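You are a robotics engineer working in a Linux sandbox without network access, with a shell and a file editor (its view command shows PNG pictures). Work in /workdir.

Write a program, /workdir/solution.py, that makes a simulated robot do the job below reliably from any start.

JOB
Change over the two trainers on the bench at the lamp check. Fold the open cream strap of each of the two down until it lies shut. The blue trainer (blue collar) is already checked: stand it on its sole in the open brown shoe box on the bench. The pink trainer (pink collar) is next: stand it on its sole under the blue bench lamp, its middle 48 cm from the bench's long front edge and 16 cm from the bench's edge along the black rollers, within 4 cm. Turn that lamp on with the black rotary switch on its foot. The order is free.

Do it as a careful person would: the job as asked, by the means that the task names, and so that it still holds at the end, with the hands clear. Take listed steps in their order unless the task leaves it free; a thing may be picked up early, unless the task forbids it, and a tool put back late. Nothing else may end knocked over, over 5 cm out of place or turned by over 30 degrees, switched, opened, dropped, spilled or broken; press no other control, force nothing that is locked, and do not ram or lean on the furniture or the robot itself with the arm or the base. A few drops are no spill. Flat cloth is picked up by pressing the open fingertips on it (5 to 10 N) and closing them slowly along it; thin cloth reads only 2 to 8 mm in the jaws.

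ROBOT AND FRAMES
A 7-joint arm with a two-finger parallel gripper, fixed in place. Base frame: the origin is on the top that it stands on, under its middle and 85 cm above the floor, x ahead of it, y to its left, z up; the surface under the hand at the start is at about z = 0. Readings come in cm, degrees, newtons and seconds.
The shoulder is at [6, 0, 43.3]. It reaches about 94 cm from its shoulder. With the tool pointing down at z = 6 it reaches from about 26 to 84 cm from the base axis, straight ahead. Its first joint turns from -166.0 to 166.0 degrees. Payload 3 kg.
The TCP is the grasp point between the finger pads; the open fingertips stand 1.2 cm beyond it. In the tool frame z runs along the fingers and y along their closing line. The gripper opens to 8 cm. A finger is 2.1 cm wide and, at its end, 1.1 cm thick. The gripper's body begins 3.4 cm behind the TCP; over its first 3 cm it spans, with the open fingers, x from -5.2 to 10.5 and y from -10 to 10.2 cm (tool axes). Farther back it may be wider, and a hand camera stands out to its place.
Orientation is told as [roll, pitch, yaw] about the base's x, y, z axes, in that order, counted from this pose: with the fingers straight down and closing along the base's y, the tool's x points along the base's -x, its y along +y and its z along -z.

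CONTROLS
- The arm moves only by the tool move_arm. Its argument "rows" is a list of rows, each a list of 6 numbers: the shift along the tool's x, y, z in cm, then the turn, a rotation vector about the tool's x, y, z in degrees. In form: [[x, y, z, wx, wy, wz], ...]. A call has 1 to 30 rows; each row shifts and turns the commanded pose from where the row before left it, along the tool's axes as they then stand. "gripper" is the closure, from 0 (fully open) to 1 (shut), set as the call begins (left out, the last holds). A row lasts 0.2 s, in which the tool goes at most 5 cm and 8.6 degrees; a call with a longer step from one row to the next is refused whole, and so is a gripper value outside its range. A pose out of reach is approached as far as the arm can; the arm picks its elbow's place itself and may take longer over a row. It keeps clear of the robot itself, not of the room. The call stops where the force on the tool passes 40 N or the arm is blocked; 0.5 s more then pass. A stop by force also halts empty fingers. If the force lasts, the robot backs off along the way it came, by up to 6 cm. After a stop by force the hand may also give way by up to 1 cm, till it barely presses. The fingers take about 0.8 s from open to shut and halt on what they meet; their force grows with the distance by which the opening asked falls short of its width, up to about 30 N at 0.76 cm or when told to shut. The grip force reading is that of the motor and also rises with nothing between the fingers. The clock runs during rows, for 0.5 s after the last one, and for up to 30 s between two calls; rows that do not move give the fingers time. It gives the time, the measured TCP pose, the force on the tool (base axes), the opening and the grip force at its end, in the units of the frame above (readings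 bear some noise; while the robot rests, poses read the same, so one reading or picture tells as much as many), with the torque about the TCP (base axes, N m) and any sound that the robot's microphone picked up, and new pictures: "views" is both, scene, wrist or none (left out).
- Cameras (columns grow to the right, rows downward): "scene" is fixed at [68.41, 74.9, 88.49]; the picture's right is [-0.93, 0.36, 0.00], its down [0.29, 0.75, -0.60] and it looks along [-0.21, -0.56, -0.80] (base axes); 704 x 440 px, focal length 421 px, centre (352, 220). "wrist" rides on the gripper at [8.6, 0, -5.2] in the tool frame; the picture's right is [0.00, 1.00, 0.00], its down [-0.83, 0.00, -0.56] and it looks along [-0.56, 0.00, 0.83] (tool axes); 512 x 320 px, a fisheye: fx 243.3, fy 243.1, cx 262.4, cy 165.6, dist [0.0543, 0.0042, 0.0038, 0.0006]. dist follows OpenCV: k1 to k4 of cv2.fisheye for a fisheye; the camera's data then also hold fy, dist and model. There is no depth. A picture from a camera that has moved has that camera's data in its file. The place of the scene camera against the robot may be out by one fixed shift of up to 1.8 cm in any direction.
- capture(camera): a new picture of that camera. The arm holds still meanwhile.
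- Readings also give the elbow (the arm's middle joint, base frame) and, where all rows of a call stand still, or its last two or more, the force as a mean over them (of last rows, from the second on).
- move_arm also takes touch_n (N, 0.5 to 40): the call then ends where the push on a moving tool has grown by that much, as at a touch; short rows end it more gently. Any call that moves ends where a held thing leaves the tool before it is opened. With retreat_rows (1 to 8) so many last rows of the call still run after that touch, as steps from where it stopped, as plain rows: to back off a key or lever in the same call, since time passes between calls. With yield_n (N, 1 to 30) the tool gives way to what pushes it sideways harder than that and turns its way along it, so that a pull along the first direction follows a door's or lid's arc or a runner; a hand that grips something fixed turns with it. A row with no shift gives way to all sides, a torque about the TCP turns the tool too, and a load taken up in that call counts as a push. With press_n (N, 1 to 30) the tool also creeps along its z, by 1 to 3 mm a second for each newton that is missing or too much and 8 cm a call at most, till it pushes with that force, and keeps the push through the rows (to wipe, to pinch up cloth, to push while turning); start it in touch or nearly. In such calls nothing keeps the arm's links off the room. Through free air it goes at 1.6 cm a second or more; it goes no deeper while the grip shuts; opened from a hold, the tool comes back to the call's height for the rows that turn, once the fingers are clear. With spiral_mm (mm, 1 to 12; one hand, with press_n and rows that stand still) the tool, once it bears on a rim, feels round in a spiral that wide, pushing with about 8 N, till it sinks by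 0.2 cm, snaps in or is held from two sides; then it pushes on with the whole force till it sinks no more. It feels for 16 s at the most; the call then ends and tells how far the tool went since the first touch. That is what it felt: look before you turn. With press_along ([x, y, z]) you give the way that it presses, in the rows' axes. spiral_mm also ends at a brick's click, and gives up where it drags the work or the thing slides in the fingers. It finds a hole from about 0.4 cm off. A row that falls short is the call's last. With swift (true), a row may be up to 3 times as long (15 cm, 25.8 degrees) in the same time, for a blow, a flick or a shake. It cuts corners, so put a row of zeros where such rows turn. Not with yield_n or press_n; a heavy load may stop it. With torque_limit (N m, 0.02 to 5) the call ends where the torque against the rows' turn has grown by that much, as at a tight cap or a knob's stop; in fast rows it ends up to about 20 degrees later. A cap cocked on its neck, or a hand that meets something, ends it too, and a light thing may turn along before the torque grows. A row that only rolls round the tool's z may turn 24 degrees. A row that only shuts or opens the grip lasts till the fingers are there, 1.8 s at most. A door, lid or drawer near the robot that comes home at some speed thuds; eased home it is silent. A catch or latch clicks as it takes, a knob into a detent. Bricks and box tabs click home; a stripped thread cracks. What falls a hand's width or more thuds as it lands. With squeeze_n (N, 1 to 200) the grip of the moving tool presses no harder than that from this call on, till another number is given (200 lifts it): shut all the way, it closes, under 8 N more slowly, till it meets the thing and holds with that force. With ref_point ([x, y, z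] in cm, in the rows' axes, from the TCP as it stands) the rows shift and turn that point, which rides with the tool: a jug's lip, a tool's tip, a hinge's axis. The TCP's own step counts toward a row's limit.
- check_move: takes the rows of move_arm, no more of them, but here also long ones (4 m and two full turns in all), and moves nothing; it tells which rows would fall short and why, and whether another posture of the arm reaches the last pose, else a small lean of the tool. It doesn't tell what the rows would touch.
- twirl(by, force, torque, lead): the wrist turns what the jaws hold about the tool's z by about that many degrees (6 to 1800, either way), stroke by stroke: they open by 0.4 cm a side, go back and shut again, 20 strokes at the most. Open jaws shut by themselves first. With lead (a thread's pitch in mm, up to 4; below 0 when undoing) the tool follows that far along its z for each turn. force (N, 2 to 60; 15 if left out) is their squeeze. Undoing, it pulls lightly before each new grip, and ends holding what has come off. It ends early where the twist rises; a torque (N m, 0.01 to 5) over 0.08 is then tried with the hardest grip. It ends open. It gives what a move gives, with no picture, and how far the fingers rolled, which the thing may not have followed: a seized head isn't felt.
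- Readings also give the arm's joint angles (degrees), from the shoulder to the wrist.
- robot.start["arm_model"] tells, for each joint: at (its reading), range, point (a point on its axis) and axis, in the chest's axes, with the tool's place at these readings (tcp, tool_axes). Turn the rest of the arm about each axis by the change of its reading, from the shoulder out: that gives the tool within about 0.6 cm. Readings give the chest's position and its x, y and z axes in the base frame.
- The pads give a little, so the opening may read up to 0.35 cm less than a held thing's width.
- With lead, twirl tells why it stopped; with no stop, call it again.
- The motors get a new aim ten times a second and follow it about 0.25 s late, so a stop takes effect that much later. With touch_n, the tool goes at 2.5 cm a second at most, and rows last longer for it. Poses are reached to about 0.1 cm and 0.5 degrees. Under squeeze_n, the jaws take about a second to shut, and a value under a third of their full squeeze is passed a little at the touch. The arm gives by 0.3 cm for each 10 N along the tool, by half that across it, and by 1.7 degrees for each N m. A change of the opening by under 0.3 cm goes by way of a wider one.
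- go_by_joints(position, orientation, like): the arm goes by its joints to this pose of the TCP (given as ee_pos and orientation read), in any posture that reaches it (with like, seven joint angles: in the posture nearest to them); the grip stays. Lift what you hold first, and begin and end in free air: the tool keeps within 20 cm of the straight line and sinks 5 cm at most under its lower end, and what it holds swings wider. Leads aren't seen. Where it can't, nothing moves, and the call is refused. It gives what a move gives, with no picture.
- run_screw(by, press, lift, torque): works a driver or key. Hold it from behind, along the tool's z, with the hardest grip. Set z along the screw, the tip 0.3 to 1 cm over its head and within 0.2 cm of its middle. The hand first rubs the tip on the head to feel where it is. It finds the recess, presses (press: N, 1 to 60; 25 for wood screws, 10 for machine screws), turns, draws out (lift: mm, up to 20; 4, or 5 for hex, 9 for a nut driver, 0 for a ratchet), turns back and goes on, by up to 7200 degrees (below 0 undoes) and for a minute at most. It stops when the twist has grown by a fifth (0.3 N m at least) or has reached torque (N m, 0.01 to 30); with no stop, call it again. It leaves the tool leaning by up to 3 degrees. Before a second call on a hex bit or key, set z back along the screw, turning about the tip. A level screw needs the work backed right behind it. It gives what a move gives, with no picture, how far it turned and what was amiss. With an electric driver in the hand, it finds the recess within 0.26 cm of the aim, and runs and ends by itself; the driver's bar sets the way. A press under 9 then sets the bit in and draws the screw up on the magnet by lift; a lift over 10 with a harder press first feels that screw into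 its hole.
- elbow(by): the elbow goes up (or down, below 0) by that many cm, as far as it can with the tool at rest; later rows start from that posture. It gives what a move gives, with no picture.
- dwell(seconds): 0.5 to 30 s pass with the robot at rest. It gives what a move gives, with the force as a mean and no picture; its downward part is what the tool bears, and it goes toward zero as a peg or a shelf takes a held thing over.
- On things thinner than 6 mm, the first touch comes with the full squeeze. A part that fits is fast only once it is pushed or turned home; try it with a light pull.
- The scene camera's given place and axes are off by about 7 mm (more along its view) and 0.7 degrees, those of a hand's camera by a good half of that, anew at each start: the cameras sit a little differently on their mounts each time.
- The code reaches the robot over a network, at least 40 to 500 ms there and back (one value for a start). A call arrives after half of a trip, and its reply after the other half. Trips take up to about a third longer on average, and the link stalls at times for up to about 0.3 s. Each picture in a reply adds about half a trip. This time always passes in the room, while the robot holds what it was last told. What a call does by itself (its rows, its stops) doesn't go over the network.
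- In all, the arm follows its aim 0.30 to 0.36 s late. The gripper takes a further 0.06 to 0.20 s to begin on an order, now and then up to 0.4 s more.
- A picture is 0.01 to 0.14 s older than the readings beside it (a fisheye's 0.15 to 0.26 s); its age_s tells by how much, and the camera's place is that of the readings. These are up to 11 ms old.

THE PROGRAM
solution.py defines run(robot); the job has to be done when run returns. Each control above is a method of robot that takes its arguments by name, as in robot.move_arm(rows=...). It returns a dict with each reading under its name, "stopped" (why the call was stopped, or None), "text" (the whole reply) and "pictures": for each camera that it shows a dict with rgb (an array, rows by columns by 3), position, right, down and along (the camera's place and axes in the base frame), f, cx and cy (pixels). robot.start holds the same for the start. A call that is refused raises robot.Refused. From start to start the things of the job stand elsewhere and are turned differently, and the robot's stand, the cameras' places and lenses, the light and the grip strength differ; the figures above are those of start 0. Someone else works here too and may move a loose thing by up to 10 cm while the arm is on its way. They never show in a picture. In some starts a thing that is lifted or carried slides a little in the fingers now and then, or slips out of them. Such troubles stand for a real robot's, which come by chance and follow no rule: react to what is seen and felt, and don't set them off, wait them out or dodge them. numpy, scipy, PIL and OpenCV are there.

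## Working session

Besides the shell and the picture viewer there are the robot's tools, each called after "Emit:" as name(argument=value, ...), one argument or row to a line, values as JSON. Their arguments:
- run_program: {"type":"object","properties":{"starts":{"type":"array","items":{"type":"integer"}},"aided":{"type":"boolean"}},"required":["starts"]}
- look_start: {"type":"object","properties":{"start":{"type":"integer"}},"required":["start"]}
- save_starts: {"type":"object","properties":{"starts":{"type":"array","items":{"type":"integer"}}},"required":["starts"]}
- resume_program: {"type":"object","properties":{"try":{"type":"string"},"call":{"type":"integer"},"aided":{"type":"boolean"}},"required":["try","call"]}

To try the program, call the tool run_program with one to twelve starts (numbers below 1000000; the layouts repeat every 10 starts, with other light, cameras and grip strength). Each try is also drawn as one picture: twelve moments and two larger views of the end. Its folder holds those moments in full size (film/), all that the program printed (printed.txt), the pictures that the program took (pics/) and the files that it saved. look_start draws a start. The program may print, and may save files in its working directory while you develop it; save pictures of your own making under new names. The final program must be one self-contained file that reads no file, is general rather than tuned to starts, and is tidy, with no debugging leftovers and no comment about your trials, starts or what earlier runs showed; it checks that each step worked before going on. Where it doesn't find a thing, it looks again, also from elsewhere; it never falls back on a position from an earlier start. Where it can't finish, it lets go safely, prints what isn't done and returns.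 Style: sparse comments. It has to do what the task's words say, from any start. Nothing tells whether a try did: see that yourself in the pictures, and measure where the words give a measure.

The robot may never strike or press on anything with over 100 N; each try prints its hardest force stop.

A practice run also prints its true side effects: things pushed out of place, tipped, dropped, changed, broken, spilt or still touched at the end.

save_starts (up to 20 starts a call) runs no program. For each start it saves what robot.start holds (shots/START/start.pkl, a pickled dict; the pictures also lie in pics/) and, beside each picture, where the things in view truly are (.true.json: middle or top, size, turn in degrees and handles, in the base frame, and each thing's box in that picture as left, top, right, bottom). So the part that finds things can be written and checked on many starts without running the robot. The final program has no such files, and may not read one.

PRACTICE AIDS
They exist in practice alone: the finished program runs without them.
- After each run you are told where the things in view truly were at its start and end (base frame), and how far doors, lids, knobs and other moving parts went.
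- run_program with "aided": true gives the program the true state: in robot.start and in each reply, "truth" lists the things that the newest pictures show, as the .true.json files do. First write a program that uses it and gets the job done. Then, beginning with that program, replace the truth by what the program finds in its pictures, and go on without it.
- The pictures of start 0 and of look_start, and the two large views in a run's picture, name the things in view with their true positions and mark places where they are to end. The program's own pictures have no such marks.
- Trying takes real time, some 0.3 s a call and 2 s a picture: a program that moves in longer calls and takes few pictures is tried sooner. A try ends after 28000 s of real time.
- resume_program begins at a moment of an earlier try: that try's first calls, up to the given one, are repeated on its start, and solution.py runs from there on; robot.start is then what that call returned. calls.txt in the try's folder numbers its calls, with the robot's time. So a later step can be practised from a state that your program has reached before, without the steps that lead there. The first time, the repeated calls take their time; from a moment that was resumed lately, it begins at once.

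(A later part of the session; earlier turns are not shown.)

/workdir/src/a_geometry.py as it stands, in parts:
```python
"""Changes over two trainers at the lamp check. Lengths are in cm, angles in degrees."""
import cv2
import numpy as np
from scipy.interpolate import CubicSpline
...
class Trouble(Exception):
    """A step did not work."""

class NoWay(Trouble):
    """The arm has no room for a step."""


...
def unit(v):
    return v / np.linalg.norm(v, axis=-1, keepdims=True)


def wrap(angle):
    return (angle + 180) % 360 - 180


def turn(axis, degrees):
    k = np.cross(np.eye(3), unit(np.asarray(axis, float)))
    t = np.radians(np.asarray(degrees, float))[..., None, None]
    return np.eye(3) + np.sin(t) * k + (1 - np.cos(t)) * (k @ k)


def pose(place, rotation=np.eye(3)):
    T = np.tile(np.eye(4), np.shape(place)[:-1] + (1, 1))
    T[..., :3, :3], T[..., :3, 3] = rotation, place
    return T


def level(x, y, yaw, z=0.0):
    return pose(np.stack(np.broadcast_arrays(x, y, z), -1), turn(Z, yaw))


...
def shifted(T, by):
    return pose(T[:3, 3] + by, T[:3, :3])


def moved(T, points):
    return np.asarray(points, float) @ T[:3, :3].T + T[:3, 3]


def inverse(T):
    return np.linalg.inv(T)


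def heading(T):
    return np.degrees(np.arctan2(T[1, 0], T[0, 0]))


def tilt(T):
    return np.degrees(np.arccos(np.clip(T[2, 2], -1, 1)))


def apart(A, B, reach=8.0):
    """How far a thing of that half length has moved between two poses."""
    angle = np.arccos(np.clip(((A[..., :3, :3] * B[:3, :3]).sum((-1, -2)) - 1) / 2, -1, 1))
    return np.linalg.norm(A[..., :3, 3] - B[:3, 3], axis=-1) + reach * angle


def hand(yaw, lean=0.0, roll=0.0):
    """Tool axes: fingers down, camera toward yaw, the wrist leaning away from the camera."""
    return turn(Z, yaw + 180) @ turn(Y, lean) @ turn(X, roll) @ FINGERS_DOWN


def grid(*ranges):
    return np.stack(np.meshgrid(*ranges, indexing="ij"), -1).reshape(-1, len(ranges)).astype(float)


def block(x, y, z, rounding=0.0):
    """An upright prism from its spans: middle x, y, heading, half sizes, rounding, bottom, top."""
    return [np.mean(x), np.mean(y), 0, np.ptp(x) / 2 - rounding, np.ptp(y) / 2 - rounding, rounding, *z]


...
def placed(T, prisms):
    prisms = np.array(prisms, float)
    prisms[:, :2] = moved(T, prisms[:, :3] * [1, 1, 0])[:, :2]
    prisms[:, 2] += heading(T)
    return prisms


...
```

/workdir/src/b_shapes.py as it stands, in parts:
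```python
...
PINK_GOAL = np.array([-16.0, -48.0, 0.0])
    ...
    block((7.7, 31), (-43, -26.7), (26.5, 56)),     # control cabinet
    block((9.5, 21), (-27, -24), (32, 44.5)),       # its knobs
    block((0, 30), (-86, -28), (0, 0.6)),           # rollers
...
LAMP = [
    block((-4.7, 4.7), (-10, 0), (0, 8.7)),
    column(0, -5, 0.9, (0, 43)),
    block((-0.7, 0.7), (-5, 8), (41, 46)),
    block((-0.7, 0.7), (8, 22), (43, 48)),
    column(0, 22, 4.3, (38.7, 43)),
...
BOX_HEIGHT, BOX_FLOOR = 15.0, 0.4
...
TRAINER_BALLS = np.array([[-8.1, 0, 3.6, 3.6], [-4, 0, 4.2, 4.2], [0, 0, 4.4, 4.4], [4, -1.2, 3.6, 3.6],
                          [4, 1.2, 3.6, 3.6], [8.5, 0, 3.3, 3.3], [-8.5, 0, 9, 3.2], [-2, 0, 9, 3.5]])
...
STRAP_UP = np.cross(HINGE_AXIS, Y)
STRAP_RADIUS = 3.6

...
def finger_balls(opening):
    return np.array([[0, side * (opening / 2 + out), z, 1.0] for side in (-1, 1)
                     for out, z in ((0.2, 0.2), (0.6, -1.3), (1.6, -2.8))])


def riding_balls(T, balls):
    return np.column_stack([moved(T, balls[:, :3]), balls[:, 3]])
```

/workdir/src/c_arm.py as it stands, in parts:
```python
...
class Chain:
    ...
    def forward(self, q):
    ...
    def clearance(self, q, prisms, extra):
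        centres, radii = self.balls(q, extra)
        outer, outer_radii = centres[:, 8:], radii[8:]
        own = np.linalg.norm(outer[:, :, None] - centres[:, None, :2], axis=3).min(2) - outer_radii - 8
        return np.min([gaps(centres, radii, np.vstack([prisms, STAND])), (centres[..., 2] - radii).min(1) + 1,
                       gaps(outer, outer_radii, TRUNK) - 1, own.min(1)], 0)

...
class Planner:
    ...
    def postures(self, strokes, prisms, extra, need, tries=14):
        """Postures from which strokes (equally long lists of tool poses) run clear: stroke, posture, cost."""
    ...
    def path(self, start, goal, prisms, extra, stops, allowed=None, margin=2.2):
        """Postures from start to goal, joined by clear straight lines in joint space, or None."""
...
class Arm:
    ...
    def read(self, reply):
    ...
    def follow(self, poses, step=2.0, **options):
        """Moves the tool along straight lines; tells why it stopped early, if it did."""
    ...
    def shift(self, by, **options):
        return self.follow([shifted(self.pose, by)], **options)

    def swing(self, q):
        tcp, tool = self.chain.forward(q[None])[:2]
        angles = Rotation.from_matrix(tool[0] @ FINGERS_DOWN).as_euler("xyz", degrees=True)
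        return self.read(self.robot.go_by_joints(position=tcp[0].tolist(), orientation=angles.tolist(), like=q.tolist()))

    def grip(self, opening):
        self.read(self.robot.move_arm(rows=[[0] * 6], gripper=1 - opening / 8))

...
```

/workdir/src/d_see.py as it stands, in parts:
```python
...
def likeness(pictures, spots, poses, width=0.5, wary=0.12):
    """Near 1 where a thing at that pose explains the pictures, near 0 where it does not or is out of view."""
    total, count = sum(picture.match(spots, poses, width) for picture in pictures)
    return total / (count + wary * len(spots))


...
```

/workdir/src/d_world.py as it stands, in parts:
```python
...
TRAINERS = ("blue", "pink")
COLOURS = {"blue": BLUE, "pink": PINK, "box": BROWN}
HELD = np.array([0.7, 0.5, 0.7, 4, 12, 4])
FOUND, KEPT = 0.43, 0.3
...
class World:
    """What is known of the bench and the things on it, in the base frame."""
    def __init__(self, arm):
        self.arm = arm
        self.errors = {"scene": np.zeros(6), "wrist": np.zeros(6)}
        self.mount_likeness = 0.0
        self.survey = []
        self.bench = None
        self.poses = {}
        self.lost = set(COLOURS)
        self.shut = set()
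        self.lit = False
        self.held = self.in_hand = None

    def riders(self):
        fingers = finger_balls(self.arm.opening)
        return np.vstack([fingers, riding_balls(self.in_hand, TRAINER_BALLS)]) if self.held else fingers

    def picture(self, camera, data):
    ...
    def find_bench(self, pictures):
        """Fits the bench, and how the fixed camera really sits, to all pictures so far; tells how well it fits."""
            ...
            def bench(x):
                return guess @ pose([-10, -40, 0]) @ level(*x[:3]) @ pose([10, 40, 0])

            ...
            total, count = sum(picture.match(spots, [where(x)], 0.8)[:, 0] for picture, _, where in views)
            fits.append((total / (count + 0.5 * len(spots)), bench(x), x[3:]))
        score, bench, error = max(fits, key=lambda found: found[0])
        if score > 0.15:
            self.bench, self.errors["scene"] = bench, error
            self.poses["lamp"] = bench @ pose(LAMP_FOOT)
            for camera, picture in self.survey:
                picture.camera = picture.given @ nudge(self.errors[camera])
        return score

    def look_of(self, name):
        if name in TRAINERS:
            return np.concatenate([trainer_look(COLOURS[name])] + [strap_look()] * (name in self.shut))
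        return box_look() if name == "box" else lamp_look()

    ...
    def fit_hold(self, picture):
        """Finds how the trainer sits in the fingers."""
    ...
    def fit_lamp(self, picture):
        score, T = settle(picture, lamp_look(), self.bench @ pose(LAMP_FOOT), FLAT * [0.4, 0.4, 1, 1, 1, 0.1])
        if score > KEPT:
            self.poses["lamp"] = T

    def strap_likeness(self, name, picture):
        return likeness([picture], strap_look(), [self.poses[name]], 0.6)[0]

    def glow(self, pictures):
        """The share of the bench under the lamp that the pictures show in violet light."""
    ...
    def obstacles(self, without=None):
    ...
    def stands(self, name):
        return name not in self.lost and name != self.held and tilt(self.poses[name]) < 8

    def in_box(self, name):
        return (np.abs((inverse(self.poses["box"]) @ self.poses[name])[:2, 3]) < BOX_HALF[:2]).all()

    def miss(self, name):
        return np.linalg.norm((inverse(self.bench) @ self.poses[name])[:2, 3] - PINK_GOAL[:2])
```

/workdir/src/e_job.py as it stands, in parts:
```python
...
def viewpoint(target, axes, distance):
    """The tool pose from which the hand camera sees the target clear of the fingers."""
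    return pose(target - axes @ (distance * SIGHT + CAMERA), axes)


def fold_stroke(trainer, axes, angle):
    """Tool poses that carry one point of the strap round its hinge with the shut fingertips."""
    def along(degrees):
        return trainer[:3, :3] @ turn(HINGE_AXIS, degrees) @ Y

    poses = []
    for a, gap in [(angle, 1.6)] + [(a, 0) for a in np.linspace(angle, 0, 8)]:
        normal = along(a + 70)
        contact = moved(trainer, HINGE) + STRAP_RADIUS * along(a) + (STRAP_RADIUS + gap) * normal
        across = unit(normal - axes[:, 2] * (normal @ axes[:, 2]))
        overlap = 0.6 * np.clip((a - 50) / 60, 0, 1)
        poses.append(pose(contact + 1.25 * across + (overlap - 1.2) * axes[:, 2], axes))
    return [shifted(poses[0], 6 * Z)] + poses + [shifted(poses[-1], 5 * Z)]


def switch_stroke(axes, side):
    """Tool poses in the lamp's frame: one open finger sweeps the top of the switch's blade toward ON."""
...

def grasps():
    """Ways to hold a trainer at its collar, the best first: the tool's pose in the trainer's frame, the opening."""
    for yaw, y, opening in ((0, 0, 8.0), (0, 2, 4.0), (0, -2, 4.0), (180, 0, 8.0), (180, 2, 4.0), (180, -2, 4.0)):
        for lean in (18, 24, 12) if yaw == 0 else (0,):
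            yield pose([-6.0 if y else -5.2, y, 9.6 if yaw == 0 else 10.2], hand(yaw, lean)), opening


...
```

```bash
cd /workdir; sed -i 's/HELD = np.array(\[0.7, 0.5, 0.7, 4, 12, 4\])/HELD = np.array([0.7, 0.4, 0.7, 2, 10, 1.5])/' src/d_world.py
python - <<'E'
s=open('src/e_job.py').read()
a=s.index('def grasps():')
s=s[:a]+'''Grasp = namedtuple("Grasp", "cost pose opening width ways")


def grasps():
    """Ways to hold a trainer, across its collar or by the loop on its tongue, in the trainer's frame."""
    from_above = [[0, 0, 7], [-4, 0, 6.5], [3.5, 0, 6.5], [0, 6, 4.5], [0, -6, 4.5], [-7, 0, 5]]
    for cost, x, z, lean in ((0, -6.8, 8.7, 0), (0, -6, 9.1, 9), (0.6, -5.2, 9.6, 18), (0.8, -7.3, 9.2, -10)):
        yield Grasp(cost, pose([x, 0, z], hand(0, lean)), 8.0, 5.6, [[way, [0, 0, 3.3]] for way in from_above])
    for yaw, lean in grid((0, 180, 90, -90), (0, 15, -15, 30, -30, 45)):
        if yaw != 180 or lean > -20:
            axes = hand(yaw, lean)
            ways = [[way, [0, 0, 1.5]] for way in ([0, 0, 5], [0, 0, 3], Z - 5 * axes[:, 2], 2 * Z + 4 * axes[:, 0],
                                                   2 * Z - 4 * axes[:, 0])]
            yield Grasp(1.5 + abs(lean) / 30 + 0.4 * bool(yaw), pose([-1.9, 0, 12.9 + abs(lean) / 200], axes),
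                        5.5, 1.9 if yaw % 180 else 1.2, ways)


def pick_strokes(trainer, grasp):
    """Each one comes in, grips at its third pose and lifts."""
    strokes = [[trainer @ shifted(grasp.pose, by) for by in (*way, 0)] for way in grasp.ways]
    return [stroke + [shifted(stroke[2], 1.5 * Z)] for stroke in strokes]


# ---------------------------------------------------------------- the job

class Job:
    def __init__(self, robot):
        self.robot = robot
        self.arm = Arm(robot)
        self.planner = Planner(self.arm.chain)
        self.world = World(self.arm)
        self.pictures = {}

    def capture(self):
        self.pictures = {camera: self.world.picture(camera, self.robot.capture(camera=camera)["pictures"][camera])
                         for camera in ("scene", "wrist")}
        return self.pictures

    def look(self):
        self.capture()
        if self.world.held:
            self.world.fit_hold(self.pictures["wrist"])
        return self.world.update(self.pictures)

    def check_hold(self):
        if self.world.held and self.arm.opening < 0.25:
            name = self.world.held
            self.let_go()
            raise Trouble(f"the {name} trainer slipped out of the fingers")

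    def let_go(self):
        world = self.world
        T = self.arm.pose @ world.in_hand
        world.poses[world.held], world.held = level(*T[:2, 3], heading(T)), None

    def carrying_rule(self, goal):
        """A trainer is carried upright, low and away from the front edge."""
        world = self.world

        def measures(tcp, tool):
            middle = moved(inverse(world.bench), tcp + tool @ world.in_hand[:3, 3])
            return np.column_stack([middle[:, 1:], np.degrees(np.arccos(np.clip((tool @ world.in_hand[:3, 2])[:, 2], -1, 1)))])

        limits = np.maximum(measures(*self.arm.chain.forward(np.array([self.arm.q, goal]))[:2]).max(0), [-14, 6, 0])
        return lambda tcp, tool: (measures(tcp, tool) < limits + [3, 5, 18]).all(1)

    def travel(self, goal):
        """Takes the arm to a posture round all that is known to stand there; tells whether it found a way."""
        arm, world, random = self.arm, self.world, self.planner.random
        places = moved(world.bench, random.uniform([-32, -52, 2], [14, -8, 22], (150, 3)))
        if world.held:
            stops = [level(x, y, random.uniform(0, 360), z) @ inverse(world.in_hand) for x, y, z in places]
        else:
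            stops = [pose(p + 16 * Z, hand(random.uniform(0, 360), *random.normal(0, 15, 2))) for p in places]
        route = self.planner.path(arm.q, goal, world.obstacles(), world.riders(), np.array(stops),
                                  self.carrying_rule(goal) if world.held else None)
        for corner in route or []:
            for q in np.linspace(arm.q, corner, int(np.abs(corner - arm.q).max() / 45) + 2)[1:]:
                try:
                    stopped = arm.swing(q)
                except self.robot.Refused:
                    return False
                self.check_hold()
                if stopped:
                    raise Trouble("the arm was stopped on its way")
        return route is not None

    def approach(self, strokes, costs, prisms, extra, need):
        """Goes to the start of the best stroke that runs clear and tells which one it is."""
        for tries in (14, 40):
            index, q, cost = self.planner.postures(strokes, prisms, extra, need, tries)
            if not len(index):
                continue
            cost = cost + np.asarray(costs)[index] + 0.02 * self.planner.distance(q, self.arm.q)
            cost += 100 * (self.arm.chain.clearance(q, self.world.obstacles(), self.world.riders()) < 0.3)
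            for k in np.argsort(cost)[:4]:
                if self.travel(q[k]):
                    return index[k]
        raise NoWay("the arm found no clear way")

    def go_to_view(self, target, distance, lean=20):
        options = grid(range(0, 360, 30), (-15, 0, 15))
        strokes = [[viewpoint(target, hand(yaw, lean + more), distance)] for yaw, more in options]
        self.approach(strokes, np.abs(options[:, 1]) / 15, self.world.obstacles(), self.world.riders(), 2.0)

    def survey(self):
        arm, world = self.arm, self.world
        for _ in range(4):
            if world.find_bench(self.capture()):
                break
            arm.shift(-6 * unit(arm.pose[:3, 3] * [1, 1, 0]), step=0.5, touch_n=3)
        else:
            raise Trouble("the bench was not found")
        world.update(self.pictures)
        self.go_to_view(moved(world.bench, [-2, -24, 0]), 42, 15)
        world.find_bench(self.capture())
        world.update(self.pictures)

    def find(self, name):
        """Looks for a thing with the hand camera: where it was last, then all over the bench."""
        world = self.world
        views = [(moved(world.bench, [x, y, 5]), 36) for x, y in ((-12, -18), (-14, -46), (14, -14), (-30, -30))]
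        if name in world.poses:
            views = [(moved(world.poses[name], 7 * Z), distance) for distance in (28, 36)] + views
        for target, distance in views:
            try:
                self.go_to_view(target, distance)
            except NoWay:
                continue
            if self.look().get(name) == "wrist":
                return
        world.lost.add(name)
        raise Trouble(f"the {NAMES[name]} was not found")

    def aim(self, name, strokes_for, costs, prisms_for, extra, need):
        """Goes to the start of a stroke and looks again; gives the stroke if the thing is still there."""
        expected = self.world.poses[name]
        k = self.approach(strokes_for(expected), costs, prisms_for(), extra, need)
        if self.look().get(name) != "wrist":
            self.find(name)
        elif apart(expected, self.world.poses[name]) < 1.5:
            return strokes_for(self.world.poses[name])[k]
        raise Moved(f"the {NAMES[name]} was not where it had been")

    def fold(self, name):
        arm, world = self.arm, self.world
        options = grid(range(0, 360, 30), (10, -5, 25), (0, -15, 15))
        costs = np.abs(options[:, 1] - 8) / 15 + np.abs(options[:, 2]) / 10

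        def strokes(trainer):
            axes = [hand(heading(trainer) + yaw, lean, roll) for yaw, lean, roll in options]
            return [[viewpoint(moved(trainer, [0, -2, 7]), R, 22)] + fold_stroke(trainer, R) for R in axes]

        def prisms():
            collar = [block((-11, -2), (-2.3, 2.3), (0, 12.6), 1.5), block((-11, 11), (-4, 4), (0, 7))]
            return np.vstack([world.obstacles(name), placed(world.poses[name], collar)])

        stroke = self.aim(name, strokes, costs, prisms, finger_balls(0), 0.8)
        arm.sounds = ""
        if arm.follow(stroke[1:2], 3.0, gripper=1.0) or arm.follow(stroke[2:3], 0.5, touch_n=4):
            arm.follow(stroke[1::-1])
            raise Trouble("the fingers met something beside the strap")
        if not arm.follow(stroke[3:-1], 0.5, touch_n=12) and "click" not in arm.sounds:
            arm.shift(-1.2 * unit(Z + world.poses[name][:3, :3] @ STRAP_UP), step=0.25, touch_n=5)
        arm.follow([shifted(arm.pose, 5 * Z), stroke[0]], 3.0)
        if self.look().get(name) != "wrist":
            self.find(name)
        pressed_before = name in world.pressed
        world.pressed.add(name)
        if world.strap_likeness(name, self.pictures["wrist"]) < 0.5 or not ("click" in arm.sounds or pressed_before):
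            raise Trouble(f"the strap of the {NAMES[name]} did not shut")
        world.shut.add(name)

    def switch_on(self):
        arm, world = self.arm, self.world
        options = grid((0, 15, 30, 45), (10, 20, 30, 40), range(60, 150, 20), (-1, 1))
        strokes = np.array([switch_stroke(hand(yaw - 90, lean) @ turn(Z, spin + 90 * (side + 1)), side)
                            for yaw, lean, spin, side in options])
        lamp = placed(world.poses["lamp"], LAMP[1:] + [block((-4.7, 4.7), (-10, -1.5), (0, 8.7))])
        arm.grip(8.0)
        k = self.approach(world.poses["lamp"] @ strokes, np.abs(options[:, 1] - 30) / 20,
                          np.vstack([world.obstacles("lamp"), lamp]), finger_balls(8), 1.0)
        self.look()
        world.fit_lamp(self.pictures["wrist"])
        stroke = world.poses["lamp"] @ strokes[k]
        arm.sounds = ""
        if arm.follow(stroke[1:3], 0.4, touch_n=3):
            arm.follow(stroke[1::-1])
            raise Trouble("the finger met something beside the switch")
        for place in np.linspace(stroke[2], stroke[3], 8)[1:]:
            if arm.follow([place], 0.12, touch_n=12) or "click" in arm.sounds:
                break
        arm.shift(world.poses["lamp"][:3, :3] @ [0.3, 0, 2.5], step=0.5)
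        arm.follow(stroke[:1])
        self.check_lamp()
        if not world.lit:
            raise Trouble("the lamp did not come on")

    def check_lamp(self):
        self.go_to_view(moved(self.world.bench, PINK_GOAL), 30)
        self.look()
        self.world.lit = self.world.glow(self.pictures) > 0.2

    def goals(self, where):
        """The poses in which a trainer may be stood there, their costs and the height from which it is lowered."""
        world = self.world
        if where == "box":
            options = grid((0, 180), (0, -12, 12, -24, 24), (0, 1))
            return ([world.poses["box"] @ level(0, 0, yaw, BOX_FLOOR) @ level(0, 0.08 * aside * off, off)
                     for yaw, off, aside in options], np.abs(options[:, 1]) / 24, BOX_HEIGHT + 2)
        if where == "lamp":
            yaws = np.arange(0, 360, 15)
            return world.bench @ level(*PINK_GOAL[:2], yaws), np.abs(np.sin(np.radians(yaws))), 5.0
        places = grid((-26, -18, -10), (-16, -25, -34), range(0, 360, 60))
        return world.bench @ level(*places.T), np.zeros(len(places)), 5.0

    def set_down_strokes(self, where, in_hand):
        goals, costs, height = self.goals(where)
        return [[shifted(goal @ inverse(in_hand), z * Z) for z in np.linspace(height, 0, 5)] for goal in goals], costs

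    def least_cost(self, strokes, costs, prisms, extra):
        index, _, cost = self.planner.postures(strokes, prisms, extra, 0.7)
        return (cost + np.asarray(costs)[index]).min(initial=np.inf)

    def choose_grasp(self, name, where):
        """The grasp with the most room both here and there, or None."""
        prisms, options = self.world.obstacles(name), []
        for grasp in grasps():
            strokes = pick_strokes(self.world.poses[name], grasp)
            options.append((grasp.cost + self.least_cost(strokes, [0] * len(strokes), prisms, finger_balls(grasp.opening)), grasp))
        least, best = np.inf, None
        for cost, grasp in sorted(options, key=lambda option: option[0]):
            if cost < least - 0.5:
                in_hand = inverse(grasp.pose)
                extra = np.vstack([finger_balls(grasp.opening), riding_balls(in_hand, TRAINER_BALLS)])
                cost += self.least_cost(*self.set_down_strokes(where, in_hand), prisms, extra)
                if cost < least:
                    least, best = cost, grasp
        return best

    def pick(self, name, grasp):
        arm, world = self.arm, self.world
        stroke = self.aim(name, lambda trainer: pick_strokes(trainer, grasp), 0.15 * np.arange(len(grasp.ways)),
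                          lambda: world.obstacles(name), finger_balls(grasp.opening), 0.6)
        arm.grip(grasp.opening)
        if arm.follow(stroke[1:3], 0.5, touch_n=4) and apart(arm.pose, stroke[2], 0) > 0.6:
            arm.follow(stroke[1::-1])
            raise Trouble(f"the hand met something above the {NAMES[name]}")
        in_hand = inverse(arm.pose) @ world.poses[name]
        arm.grip(0)
        if abs(arm.opening - grasp.width) > 0.8:
            arm.grip(grasp.opening)
            arm.follow(stroke[1::-1])
            raise Trouble(f"the fingers did not close well on the {NAMES[name]}")
        world.held, world.in_hand = name, in_hand
        arm.follow(stroke[3:], 0.4)
        self.check_hold()
        self.look()

    def set_down(self, where):
        arm, world = self.arm, self.world
        for _ in range(4):
            strokes, costs = self.set_down_strokes(where, world.in_hand)
            k = self.approach(strokes, costs, world.obstacles(), world.riders(), 0.6)
            self.look()
            stroke = self.set_down_strokes(where, world.in_hand)[0][k]
            if apart(stroke[-1], strokes[k][-1]) < 2:
                break
        arm.follow(stroke[:1], 1.0)
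        arm.follow([shifted(stroke[-1], -1.5 * Z)], 0.5, touch_n=5)
        self.check_hold()
        if arm.pose[2, 3] > stroke[-1][2, 3] + 1.5:
            arm.follow(stroke[:1], 1.0)
            raise Trouble(f"the {NAMES[world.held]} met something on its way down")
        self.let_go()
        arm.grip(min(8.0, arm.opening + 2.5))
        arm.follow(stroke[:1], 1.5)

    def carry(self, name, where):
        world = self.world
        if not world.held:
            if where == "box":
                self.find("box")
            grasp = self.choose_grasp(name, where)
            if grasp is None:
                where, grasp = "aside", self.choose_grasp(name, "aside")
            if grasp is None:
                raise NoWay(f"no grasp suits the {NAMES[name]}")
            self.pick(name, grasp)
        try:
            self.set_down(where)
        except NoWay:
            self.set_down("aside")
        self.find(name)

    def steps(self):
        """The steps that are not done yet."""
        world = self.world
        steps = [
            ("shut the strap of the blue trainer", "blue" in world.shut, lambda: self.fold("blue")),
            ("shut the strap of the pink trainer", "pink" in world.shut, lambda: self.fold("pink")),
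            ("stand the blue trainer in the box", world.stands("blue") and "box" not in world.lost and world.in_box("blue"),
             lambda: self.carry("blue", "box")),
            ("turn the lamp on", world.lit, self.switch_on),
            ("stand the pink trainer under the lamp", world.stands("pink") and world.miss("pink") < 2.5,
             lambda: self.carry("pink", "lamp"))]
        return {text: action for text, done, action in steps if not done}

    def inspect(self):
        for name in TRAINERS:
            self.find(name)
            if self.world.strap_likeness(name, self.pictures["wrist"]) < 0.3:
                self.world.shut.discard(name)
        self.world.lit = self.world.glow(self.pictures) > 0.15

    def work(self):
        self.survey()
        failures, text = Counter(), None
        for _ in range(24):
            try:
                steps = self.steps()
                if not self.world.held:
                    for name in sorted(self.world.lost):
                        self.find(name)
                    if not self.steps():
                        self.inspect()
                    steps = self.steps()
                    if not steps:
                        return
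                    text = min(steps, key=lambda text: failures[text] // 3)
                steps[text]()
            except Trouble as trouble:
                print(trouble)
                failures[text] += 3 if isinstance(trouble, NoWay) else 1
                self.look()


def run(robot):
    job = Job(robot)
    try:
        job.work()
    except Trouble as trouble:
        print(trouble)
    for text in job.steps():
        print("Not done:", text)
'''
s=s.replace("def fold_stroke(trainer, axes, angle):","def fold_stroke(trainer, axes):").replace("[(angle, 1.6)] + [(a, 0) for a in np.linspace(angle, 0, 8)]","[(STRAP_OPEN, 1.6)] + [(a, 0) for a in np.linspace(STRAP_OPEN, 0, 8)]")
open('src/e_job.py','w').write(s)
s=open('src/b_shapes.py').read()
s=s.replace("STRAP_RADIUS = 3.6","STRAP_RADIUS, STRAP_OPEN = 3.6, 110")
s=s.replace("block((9.5, 21), (-27, -24), (32, 44.5)),       # its knobs","block((9, 21), (-27, -23.3), (31.5, 45)),       # its knobs")
open('src/b_shapes.py','w').write(s)
s=open('src/a_geometry.py').read()
s=s.replace('import cv2\n','from collections import Counter, namedtuple\n\nimport cv2\n')
s=s.replace('''class NoWay(Trouble):''','''class Moved(Trouble):
    """A thing is no longer where a step expected it."""


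class NoWay(Trouble):''')
open('src/a_geometry.py','w').write(s)
s=open('src/d_world.py').read()
s=s.replace('''        self.shut = set()
''','''        self.pressed, self.shut = set(), set()
''')
s=s.replace('''COLOURS = {''','''NAMES = {"blue": "blue trainer", "pink": "pink trainer", "box": "shoe box"}
COLOURS = {''')
s=s.replace("        return score\n\n    def look_of","        return score > 0.15\n\n    def look_of")
open('src/d_world.py','w').write(s)
E
cat > dev/spy.py <<'E'
import pickle, time, builtins
def log(*a): builtins.print(*a,file=open('log.txt','a'))
def print(*a): builtins.print(*a); log('!!',*a)
np.set_printoptions(precision=1,suppress=True,linewidth=200)
class Spy:
    def __init__(s,robot):
        s.r=robot; s.start=robot.start; s.Refused=robot.Refused; s.truth=robot.start.get('truth'); s.n=0; s.rec=[]; s.last=robot.start
    def __getattr__(s,name):
        def call(**k):
            try: o=getattr(s.r,name)(**k)
            except s.Refused as e:
                log('   REFUSED',name,e); raise
            s.n+=1; s.truth=o.get('truth',s.truth)
            if 'ee_pos' in o: s.last=o
            w=JOB.world
            for c,p in o.get('pictures',{}).items(): s.rec.append(dict(n=s.n,cam=c,pic=p,truth=s.truth,ee=s.last['ee_pos'],ori=s.last['orientation'],w=s.last['grip_width'],q=s.last['joint angles'],
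                 state=dict(poses=dict(w.poses),held=w.held,in_hand=w.in_hand,bench=w.bench,errors=dict(w.errors),shut=set(w.shut),lost=set(w.lost))))
            if name!='capture': log(f"   {s.n} {o.get('t')} {name[:4]} n{len(k.get('rows',[]))} {moved(inverse(w.bench),o['ee_pos']) if w.bench is not None else o['ee_pos']} F{o.get('ft_force')} w{o.get('grip_width')} {o.get('heard','')} {(o['stopped'] or '')[:90]}")
            return o
        return call
def traced(cls,name):
    f=getattr(cls,name)
    def g(self,*a):
        log(name.upper(),*[x for x in a if isinstance(x,str)]); t=time.process_time(); r=f(self,*a)
        if name=='choose_grasp': log('  grasp',r and (r.pose[:3,3],r.pose[:3,2],r.width),'cpu%.0f'%(time.process_time()-t))
        return r
    setattr(cls,name,g)
for n in('survey','find','fold','switch_on','check_lamp','choose_grasp','pick','set_down','inspect'): traced(Job,n)
_update=World.update
def update(w,pictures):
    seen=_update(w,pictures); line='  look'
    for n in COLOURS:
        if n not in w.poses: continue
        T=w.arm.pose@w.in_hand if n==w.held else w.poses[n]; b=inverse(w.bench)@T
        line+=f" | {n} {'HELD' if n==w.held else seen.get(n,'-')} {b[:3,3]} {heading(b):.0f} t{tilt(b):.0f}"
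        if n in seen: line+=' s%.2f'%likeness([pictures[seen[n]]],w.look_of(n),[T])[0]
        C=[t for t in SPY.truth or [] if t['name']==('box' if n=='box' else 'left trainer')]
        if C:
            m=moved(T,[0,0,.4 if n=='box' else 6.6]); t=min(C,key=lambda t:np.linalg.norm(m-t.get('centre',t.get('top')))); e=np.linalg.norm(m-t.get('centre',t.get('top')))
            line+=f" E{e:.1f}/{wrap(2*(heading(T)-t['yaw']))/2:.0f}/t{t.get('tilt',0)}"
    log(line); return seen
World.update=update
_run=run
_init=Job.__init__
def init(j,r):
    global JOB
    _init(j,r); JOB=j
Job.__init__=init
def run(robot):
    global SPY
    SPY=Spy(robot)
    try: _run(SPY)
    finally:
        log('cpu',time.process_time()); pickle.dump(SPY.rec,open('rec.pkl','wb'))
E
cat > dev/build <<'E'
#!/bin/bash
cd /workdir; cat src/a_geometry.py src/b_shapes.py src/c_arm.py src/d_look.py src/d_see.py src/d_world.py src/e_job.py "$@" > solution.py; python -m pyflakes solution.py 2>/dev/null; python -c "import ast;ast.parse(open('solution.py').read())"
E
chmod +x dev/build; dev/build dev/spy.py; df -h /workdir | tail -1
```

```text
/dev/vda        252G  1.8G   80G   3% /
```

Emit:
run_program(
  starts=[9],
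  aided=true,
)

```text
start 9: the program crashed; ended at 202 s after 75 calls; force stops 0; side effects: none; picture: runs/018_start9/film.png
truly, at the start (base frame, cm): hook-and-loop strap middle [38.6, 33.8, 9.6], turned to 110.1 degrees (shut 0.0, open 120.0); left trainer middle [32.5, 30.6, 6.6], turned 122.0 degrees; hook-and-loop strap middle [6.5, 58.2, 9.6], turned to 110.1 degrees (shut 0.0, open 120.0); left trainer middle [6.1, 51.3, 6.6], turned -178.0 degrees; bench UV spot top [36.8, 22.6, 0.0], turned -135.0 degrees; bench lamp switch middle [51.6, 7.8, 4.3], turned to 0.0 degrees (shut 0.0, open 60.0); lid middle [56.9, 17.3, 14.4], turned -135.0 degrees; water bottle middle [56.9, 17.3, 7.4], turned -135.0 degrees; outfeed curtain strip middle [81.9, 42.0, 11.2], turned to -0.0 degrees (shut 0.0, open 80.0); outfeed curtain strip middle [74.2, 49.8, 11.2], turned to -0.0 degrees (shut 0.0, open 80.0); conveyor roller middle [57.7, 33.8, -1.7], turned to 0.0 degrees (shut 0.0, open 360.0); conveyor roller middle [54.1, 30.2, -1.7], turned to 0.0 degrees (shut 0.0, open 360.0); conveyor roller middle [61.2, 37.4, -1.7], turned to 0.0 degrees (shut 0.0, open 360.0); outfeed curtain strip middle [89.7, 34.2, 11.2], turned to -0.0 degrees (shut 0.0, open 80.0); conveyor speed switch middle [38.9, 58.8, 34.0], turned to 0.0 degrees (shut 0.0, open 60.0); outfeed curtain strip middle [66.4, 57.6, 11.2], turned to -0.0 degrees (shut 0.0, open 80.0)
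truly, at the end (base frame, cm): hook-and-loop strap middle [33.2, 68.2, 9.9], turned to -0.0 degrees (shut 0.0, open 120.0); left trainer middle [33.2, 68.9, 7.1], turned 100.0 degrees; hook-and-loop strap middle [7.0, 50.9, 9.4], turned to -0.0 degrees (shut 0.0, open 120.0); left trainer middle [6.3, 51.0, 6.6], turned -178.0 degrees; bench UV spot top [36.8, 22.6, 0.0], turned -135.0 degrees; bench lamp switch middle [51.6, 7.8, 4.3], turned to 0.0 degrees (shut 0.0, open 60.0); shoe box middle [33.8, 69.6, 7.6], turned -92.0 degrees; ledge lamp switch middle [38.9, 58.8, 42.5], turned to 60.0 degrees (shut 0.0, open 60.0); heater switch middle [44.0, 63.9, 42.5], turned to 60.0 degrees (shut 0.0, open 60.0); main switch middle [49.1, 69.0, 42.5], turned to 60.0 degrees (shut 0.0, open 60.0); upper curtain strip middle [60.1, 79.8, 35.6], turned to -0.0 degrees (shut 0.0, open 80.0); outfeed curtain strip middle [58.6, 65.3, 11.2], turned to -0.0 degrees (shut 0.0, open 80.0); broad lower curtain strip middle [59.6, 80.1, 6.8], turned to -0.0 degrees (shut 0.0, open 80.0); mobile phone middle [52.3, 85.6, 0.5], turned -139.0 degrees; outfeed curtain strip middle [66.4, 57.6, 11.2], turned to -0.0 degrees (shut 0.0, open 80.0); upper curtain strip middle [68.9, 88.7, 35.6], turned to -0.0 degrees (shut 0.0, open 80.0)
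truly, parts that move: hook-and-loop strap turns from 0 (shut) to 120 (open) degrees: 110.1 at the start, 110.1 to 110.1 on the way, 110.1 at the end; hook-and-loop strap turns from 0 (shut) to 120 (open) degrees: 110.1 at the start, 110.1 to 110.1 on the way, 110.1 at the end; bench lamp switch turns from 0 (shut) to 60 (open) degrees: 0 at the start, 0 to 0 on the way, 0 at the end; outfeed curtain strip turns from 0 (shut) to 80 (open) degrees: -0 at the start, -0 to -0 on the way, -0 at the end; outfeed curtain strip turns from 0 (shut) to 80 (open) degrees: -0 at the start, -0 to -0 on the way, -0 at the end; conveyor roller turns from 0 (shut) to 360 (open) degrees: 0 at the start, 0 to 0 on the way, 0 at the end; conveyor roller turns from 0 (shut) to 360 (open) degrees: 0 at the start, 0 to 0 on the way, 0 at the end; conveyor roller turns from 0 (shut) to 360 (open) degrees: 0 at the start, 0 to 0 on the way, 0 at the end
the arm found no clear way
Traceback (most recent call last):
  File "solution.py", line 1267, in run
    try: _run(SPY)
         ~~~~^^^^^
  File "solution.py", line 1211, in run
    job.work()
    ~~~~~~~~^^
  File "solution.py", line 1201, in work
    steps[text]()
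    ~~~~~~~~~~~^^
  File "solution.py", line 1176, in <lambda>
    lambda: self.carry("pink", "lamp"))]
            ~~~~~~~~~~^^^^^^^^^^^^^^^^
  File "solution.py", line 1154, in carry
    grasp = self.choose_grasp(name, where)
  File "solution.py", line 1239, in g
    log(name.upper(),*[x for x in a if isinstance(x,str)]); t=time.process_time(); r=f(self,*a)
                                                                                     ~^^^^^^^^^
  File "solution.py", line 1106, in choose_grasp
    cost += self.least_cost(*self.set_down_strokes(where, in_hand), prisms, extra)
                             ~~~~~~~~~~~~~~~~~~~~~^^^^^^^^^^^^^^^^
  File "solution.py", line 1088, in set_down_strokes
    goals, costs, height = self.goals(where)
                           ~~~~~~~~~~^^^^^^^
  File "solution.py", line 1083, in goals
    return world.bench @ level(*PINK_GOAL[:2], yaws), np.abs(np.sin(np.radians(yaws))), 5.0
                         ~~~~~^^^^^^^^^^^^^^^^^^^^^^
  File "solution.py", line 50, in level
    return pose(np.stack(np.broadcast_arrays(x, y, z), -1), turn(Z, yaw))
  File "solution.py", line 45, in pose
    T[..., :3, :3], T[..., :3, 3] = rotation, place
    ~^^^^^^^^^^^^^
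ValueError: could not broadcast input array from shape (24,3,3) into shape (3,3)
```

```bash
cd /workdir; wc -l solution.py; dev/lg 018 210
```

```text
1269 solution.py
SURVEY
  look | blue scene [-12.9 -41.8  -0. ] 76 t0 s0.68 E0.3/-0/t0 | pink scene [-16.7  -8.6  -0. ] 136 t0 s0.60 E0.6/-0/t0 | box scene [ 15.5 -15.7   0. ] 44 t0 s0.44
   3 25.9 go_b n0 [  2.9 -56.   45.6] F[0.2, -0.3, 0.5] w7.99  
   4 27.5 go_b n0 [ -2.5 -48.7  54.2] F[0.7, 0.3, 0.4] w7.99  
   5 29.8 go_b n0 [ -7.1 -29.1  33.8] F[-0.2, -0.1, 0.0] w7.99  
  look | blue wrist [-12.8 -41.7  -0. ] 75 t0 s0.60 E0.1/-2/t0 | pink wrist [-16.7  -8.4  -0. ] 135 t0 s0.57 E0.2/-1/t0 | box wrist [ 15.8 -15.2  -0. ] 42 t0 s0.56 E0.1/-1/t0
FOLD blue
   8 35.5 go_b n0 [ -9.5 -32.   24.6] F[0.5, 0.6, -0.1] w7.99  
   9 37.5 go_b n0 [-10.1 -37.4  21.4] F[-0.2, -0.3, 0.4] w7.99  
  look | blue wrist [-12.7 -41.5  -0. ] 76 t0 s0.66 E0.0/-1/t0 | pink scene [-16.7  -8.4  -0. ] 135 t0 s0.58 E0.2/-1/t0 | box wrist [ 15.9 -15.1  -0. ] 43 t0 s0.41
   12 41.0 move n4 [ -2.1 -44.1  16.7] F[0.9, 1.0, 0.0] w0.01  
   13 44.2 move n12 [ -1.8 -44.   10.9] F[-0.4, 0.6, 0.0] w0.01  
   14 51.0 move n30 [-13.  -39.3  11.7] F[-0.9, -0.1, 0.9] w0.01  
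   15 52.6 move n4 [-14.6 -39.8  11.1] F[-0.3, 0.5, 2.6] w0.01 click 
   16 54.5 move n5 [-10.3 -37.5  21.1] F[-0.4, 0.5, -0.4] w0.01  
  look | blue wrist [-12.7 -41.6  -0. ] 76 t0 s0.66 E0.1/-1/t0 | pink wrist [-16.5  -8.6  -0. ] 136 t0 s0.52 E0.4/-1/t0 | box wrist [ 16.  -15.1  -0. ] 43 t0 s0.41
FOLD pink
   19 59.9 go_b n0 [-10.1 -21.2  20.6] F[-0.5, 0.6, -0.1] w0.01  
   20 61.8 go_b n0 [-15.9  -4.3  21.9] F[0.2, -0.5, 0.0] w0.01  
  look | blue - [-12.7 -41.6  -0. ] 76 t0 E0.1/-1/t0 | pink wrist [-16.4  -8.4  -0. ] 136 t0 s0.69 E0.2/-1/t0 | box scene [ 16.  -15.1  -0. ] 43 t0 s0.37
   23 65.3 move n4 [-8.8 -0.3 16.6] F[-0.1, -0.1, -0.2] w0.01  
   24 68.5 move n12 [-8.8 -0.3 10.7] F[0.1, -0.4, -0.2] w0.01  
   25 75.3 move n30 [-18.3  -7.2  12.2] F[-0.8, -0.2, -0.1] w0.01  
   26 77.1 move n5 [-18.7  -8.9  11.5] F[-3.3, 1.2, 2.8] w0.01 click 
   27 79.0 move n5 [-15.8  -4.3  21.6] F[-0.2, -0.3, -0.4] w0.01  
  look | blue - [-12.7 -41.6  -0. ] 76 t0 E0.1/-1/t0 | pink wrist [-16.5  -8.7  -0. ] 136 t0 s0.61 E0.2/-1/t0 | box scene [ 16.  -15.1  -0. ] 43 t0 s0.37
FIND box
   30 82.2 go_b n0 [-1.  -6.  24.1] F[-2.2, 0.1, 0.5] w0.01  
   31 83.9 go_b n0 [ 12.2 -11.4  27.2] F[0.0, 0.1, 0.3] w0.01  
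  look | blue wrist [-12.7 -41.8  -0. ] 75 t0 s0.65 E0.2/-2/t0 | pink wrist [-16.5  -8.8  -0. ] 136 t0 s0.49 E0.3/-1/t0 | box wrist [ 16.  -15.1   0. ] 43 t0 s0.45 E0.2/-0/t0
CHOOSE_GRASP blue box
  grasp (array([-1.9,  0. , 13. ]), array([-0.3,  0. , -1. ]), 1.2) cpu2
PICK blue
   34 90.1 go_b n0 [-10.2   2.4  22.4] F[-0.9, 0.2, -0.3] w0.01  
   35 92.8 go_b n0 [-8.8 -6.1 19.1] F[0.4, 0.1, 0.3] w0.01  
   36 94.8 go_b n0 [ -7.9 -15.3  17.6] F[-0.3, 0.1, -1.2] w0.01  
   37 96.7 go_b n0 [ -8.1 -24.6  17.4] F[0.9, -0.8, 0.5] w0.01  
   38 98.6 go_b n0 [ -9.6 -33.8  18. ] F[0.1, -0.6, 0.9] w0.01  
   39 100.5 go_b n0 [-12.9 -42.4  18.8] F[-0.6, 0.3, -0.7] w0.01  
  look | blue wrist [-12.8 -41.4  -0. ] 76 t0 s0.63 E0.2/-1/t0 | pink scene [-16.5  -8.8  -0. ] 136 t0 s0.46 E0.3/-1/t0 | box scene [ 16.  -15.1   0. ] 43 t0 s0.34
   42 103.5 move n1 [-12.9 -42.4  18.8] F[-2.0, -0.4, -0.1] w5.48  
   43 106.7 move n12 [-13.3 -43.3  13. ] F[-0.4, -0.3, -1.0] w5.48  
   44 108.3 move n1 [-13.3 -43.3  13. ] F[-0.3, -0.6, 1.1] w1.16  
   45 110.0 move n4 [-13.4 -43.2  14.6] F[0.3, -0.7, -1.7] w1.16  
  look | blue HELD [-12.9 -40.8   1.6] 75 t4 E0.3/-1/t1 | pink scene [-16.5  -8.8  -0. ] 136 t0 s0.47 E0.3/-1/t0 | box scene [ 16.  -15.1   0. ] 43 t0 s0.34
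SET_DOWN box
   48 124.3 go_b n0 [ -6.5 -33.3  26.4] F[0.5, -0.6, -2.2] w1.16  
   49 126.0 go_b n0 [ -9.1 -30.8  28. ] F[-0.2, -0.6, -1.4] w1.16  
   50 127.6 go_b n0 [-11.9 -28.   31.2] F[-0.3, -0.1, -2.3] w1.16  
   51 129.6 go_b n0 [-12.  -28.4  30.9] F[0.3, -0.3, -1.6] w1.16  
   52 131.6 go_b n0 [-12.5 -28.3  30.7] F[0.9, -0.1, -2.3] w1.16  
   53 133.5 go_b n0 [-13.6 -27.7  30.7] F[-0.2, 0.3, -2.4] w1.16  
   54 135.5 go_b n0 [-15.  -26.6  31. ] F[-0.1, -0.1, -2.3] w1.16  
   55 137.5 go_b n0 [-16.5 -24.9  31.7] F[-0.3, 0.3, -2.9] w1.16  
   56 139.4 go_b n0 [ -4.4 -17.6  33.4] F[-0.1, 0.5, -2.4] w1.16  
   57 141.4 go_b n0 [  5.4 -12.   32.6] F[-0.3, -0.3, -1.9] w1.16  
   58 143.5 go_b n0 [ 14.5 -15.8  30.5] F[0.2, 0.7, -2.6] w1.16  
  look | blue HELD [ 15.6 -14.3  17.4] 55 t1 E0.3/-1/t3 | pink wrist [-16.4  -8.6  -0. ] 136 t0 s0.56 E0.2/-1/t0 | box wrist [ 16. -15.   0.] 42 t0 s0.33
   61 145.8 move n1 [ 14.4 -15.7  30.4] F[1.1, 0.0, -1.9] w1.16  
   62 152.7 move n30 [ 14.4 -15.7  15.6] F[-0.1, 0.5, -1.9] w1.16  
   63 154.5 move n7 [ 14.5 -15.8  13.9] F[0.1, 0.1, -2.0] w1.16  s 5: touch 
   64 155.7 move n1 [ 14.5 -15.8  13.9] F[0.0, 0.3, 0.3] w3.7  
   65 158.9 move n12 [ 14.4 -15.5  30.5] F[0.6, -0.7, 0.2] w3.7  
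FIND blue
   66 161.3 go_b n0 [ 14.1 -12.5  29.9] F[-0.3, -0.2, -0.2] w3.7  
   67 163.1 go_b n0 [13.9 -9.8 29.6] F[-0.3, -0.3, -0.1] w3.7  
   68 164.9 go_b n0 [13.6 -7.5 29.6] F[0.3, 0.2, -0.8] w3.7  
   69 166.7 go_b n0 [13.4 -5.3 30.1] F[0.5, 0.7, -0.3] w3.7  
   70 167.9 go_b n0 [14.  -9.3 27.2] F[-0.2, 0.0, -0.9] w3.7  
  look | blue wrist [ 15.  -15.1   0. ] 54 t0 s0.71 E0.5/-1/t0 | pink wrist [-16.7  -8.8  -0. ] 136 t0 s0.49 E0.2/-1/t0 | box wrist [ 16.  -15.1   0. ] 42 t0 s0.46
SWITCH_ON
   73 170.7 move n1 [14.  -9.3 27.2] F[-0.3, -0.1, 0.0] w7.98  
!! the arm found no clear way
  look | blue wrist [ 15.  -15.1   0. ] 54 t0 s0.71 E0.5/-0/t0 | pink wrist [-16.7  -8.7  -0. ] 136 t0 s0.49 E0.2/-1/t0 | box wrist [ 16.  -15.1   0. ] 42 t0 s0.48
CHOOSE_GRASP pink lamp
cpu 98.357515428
```

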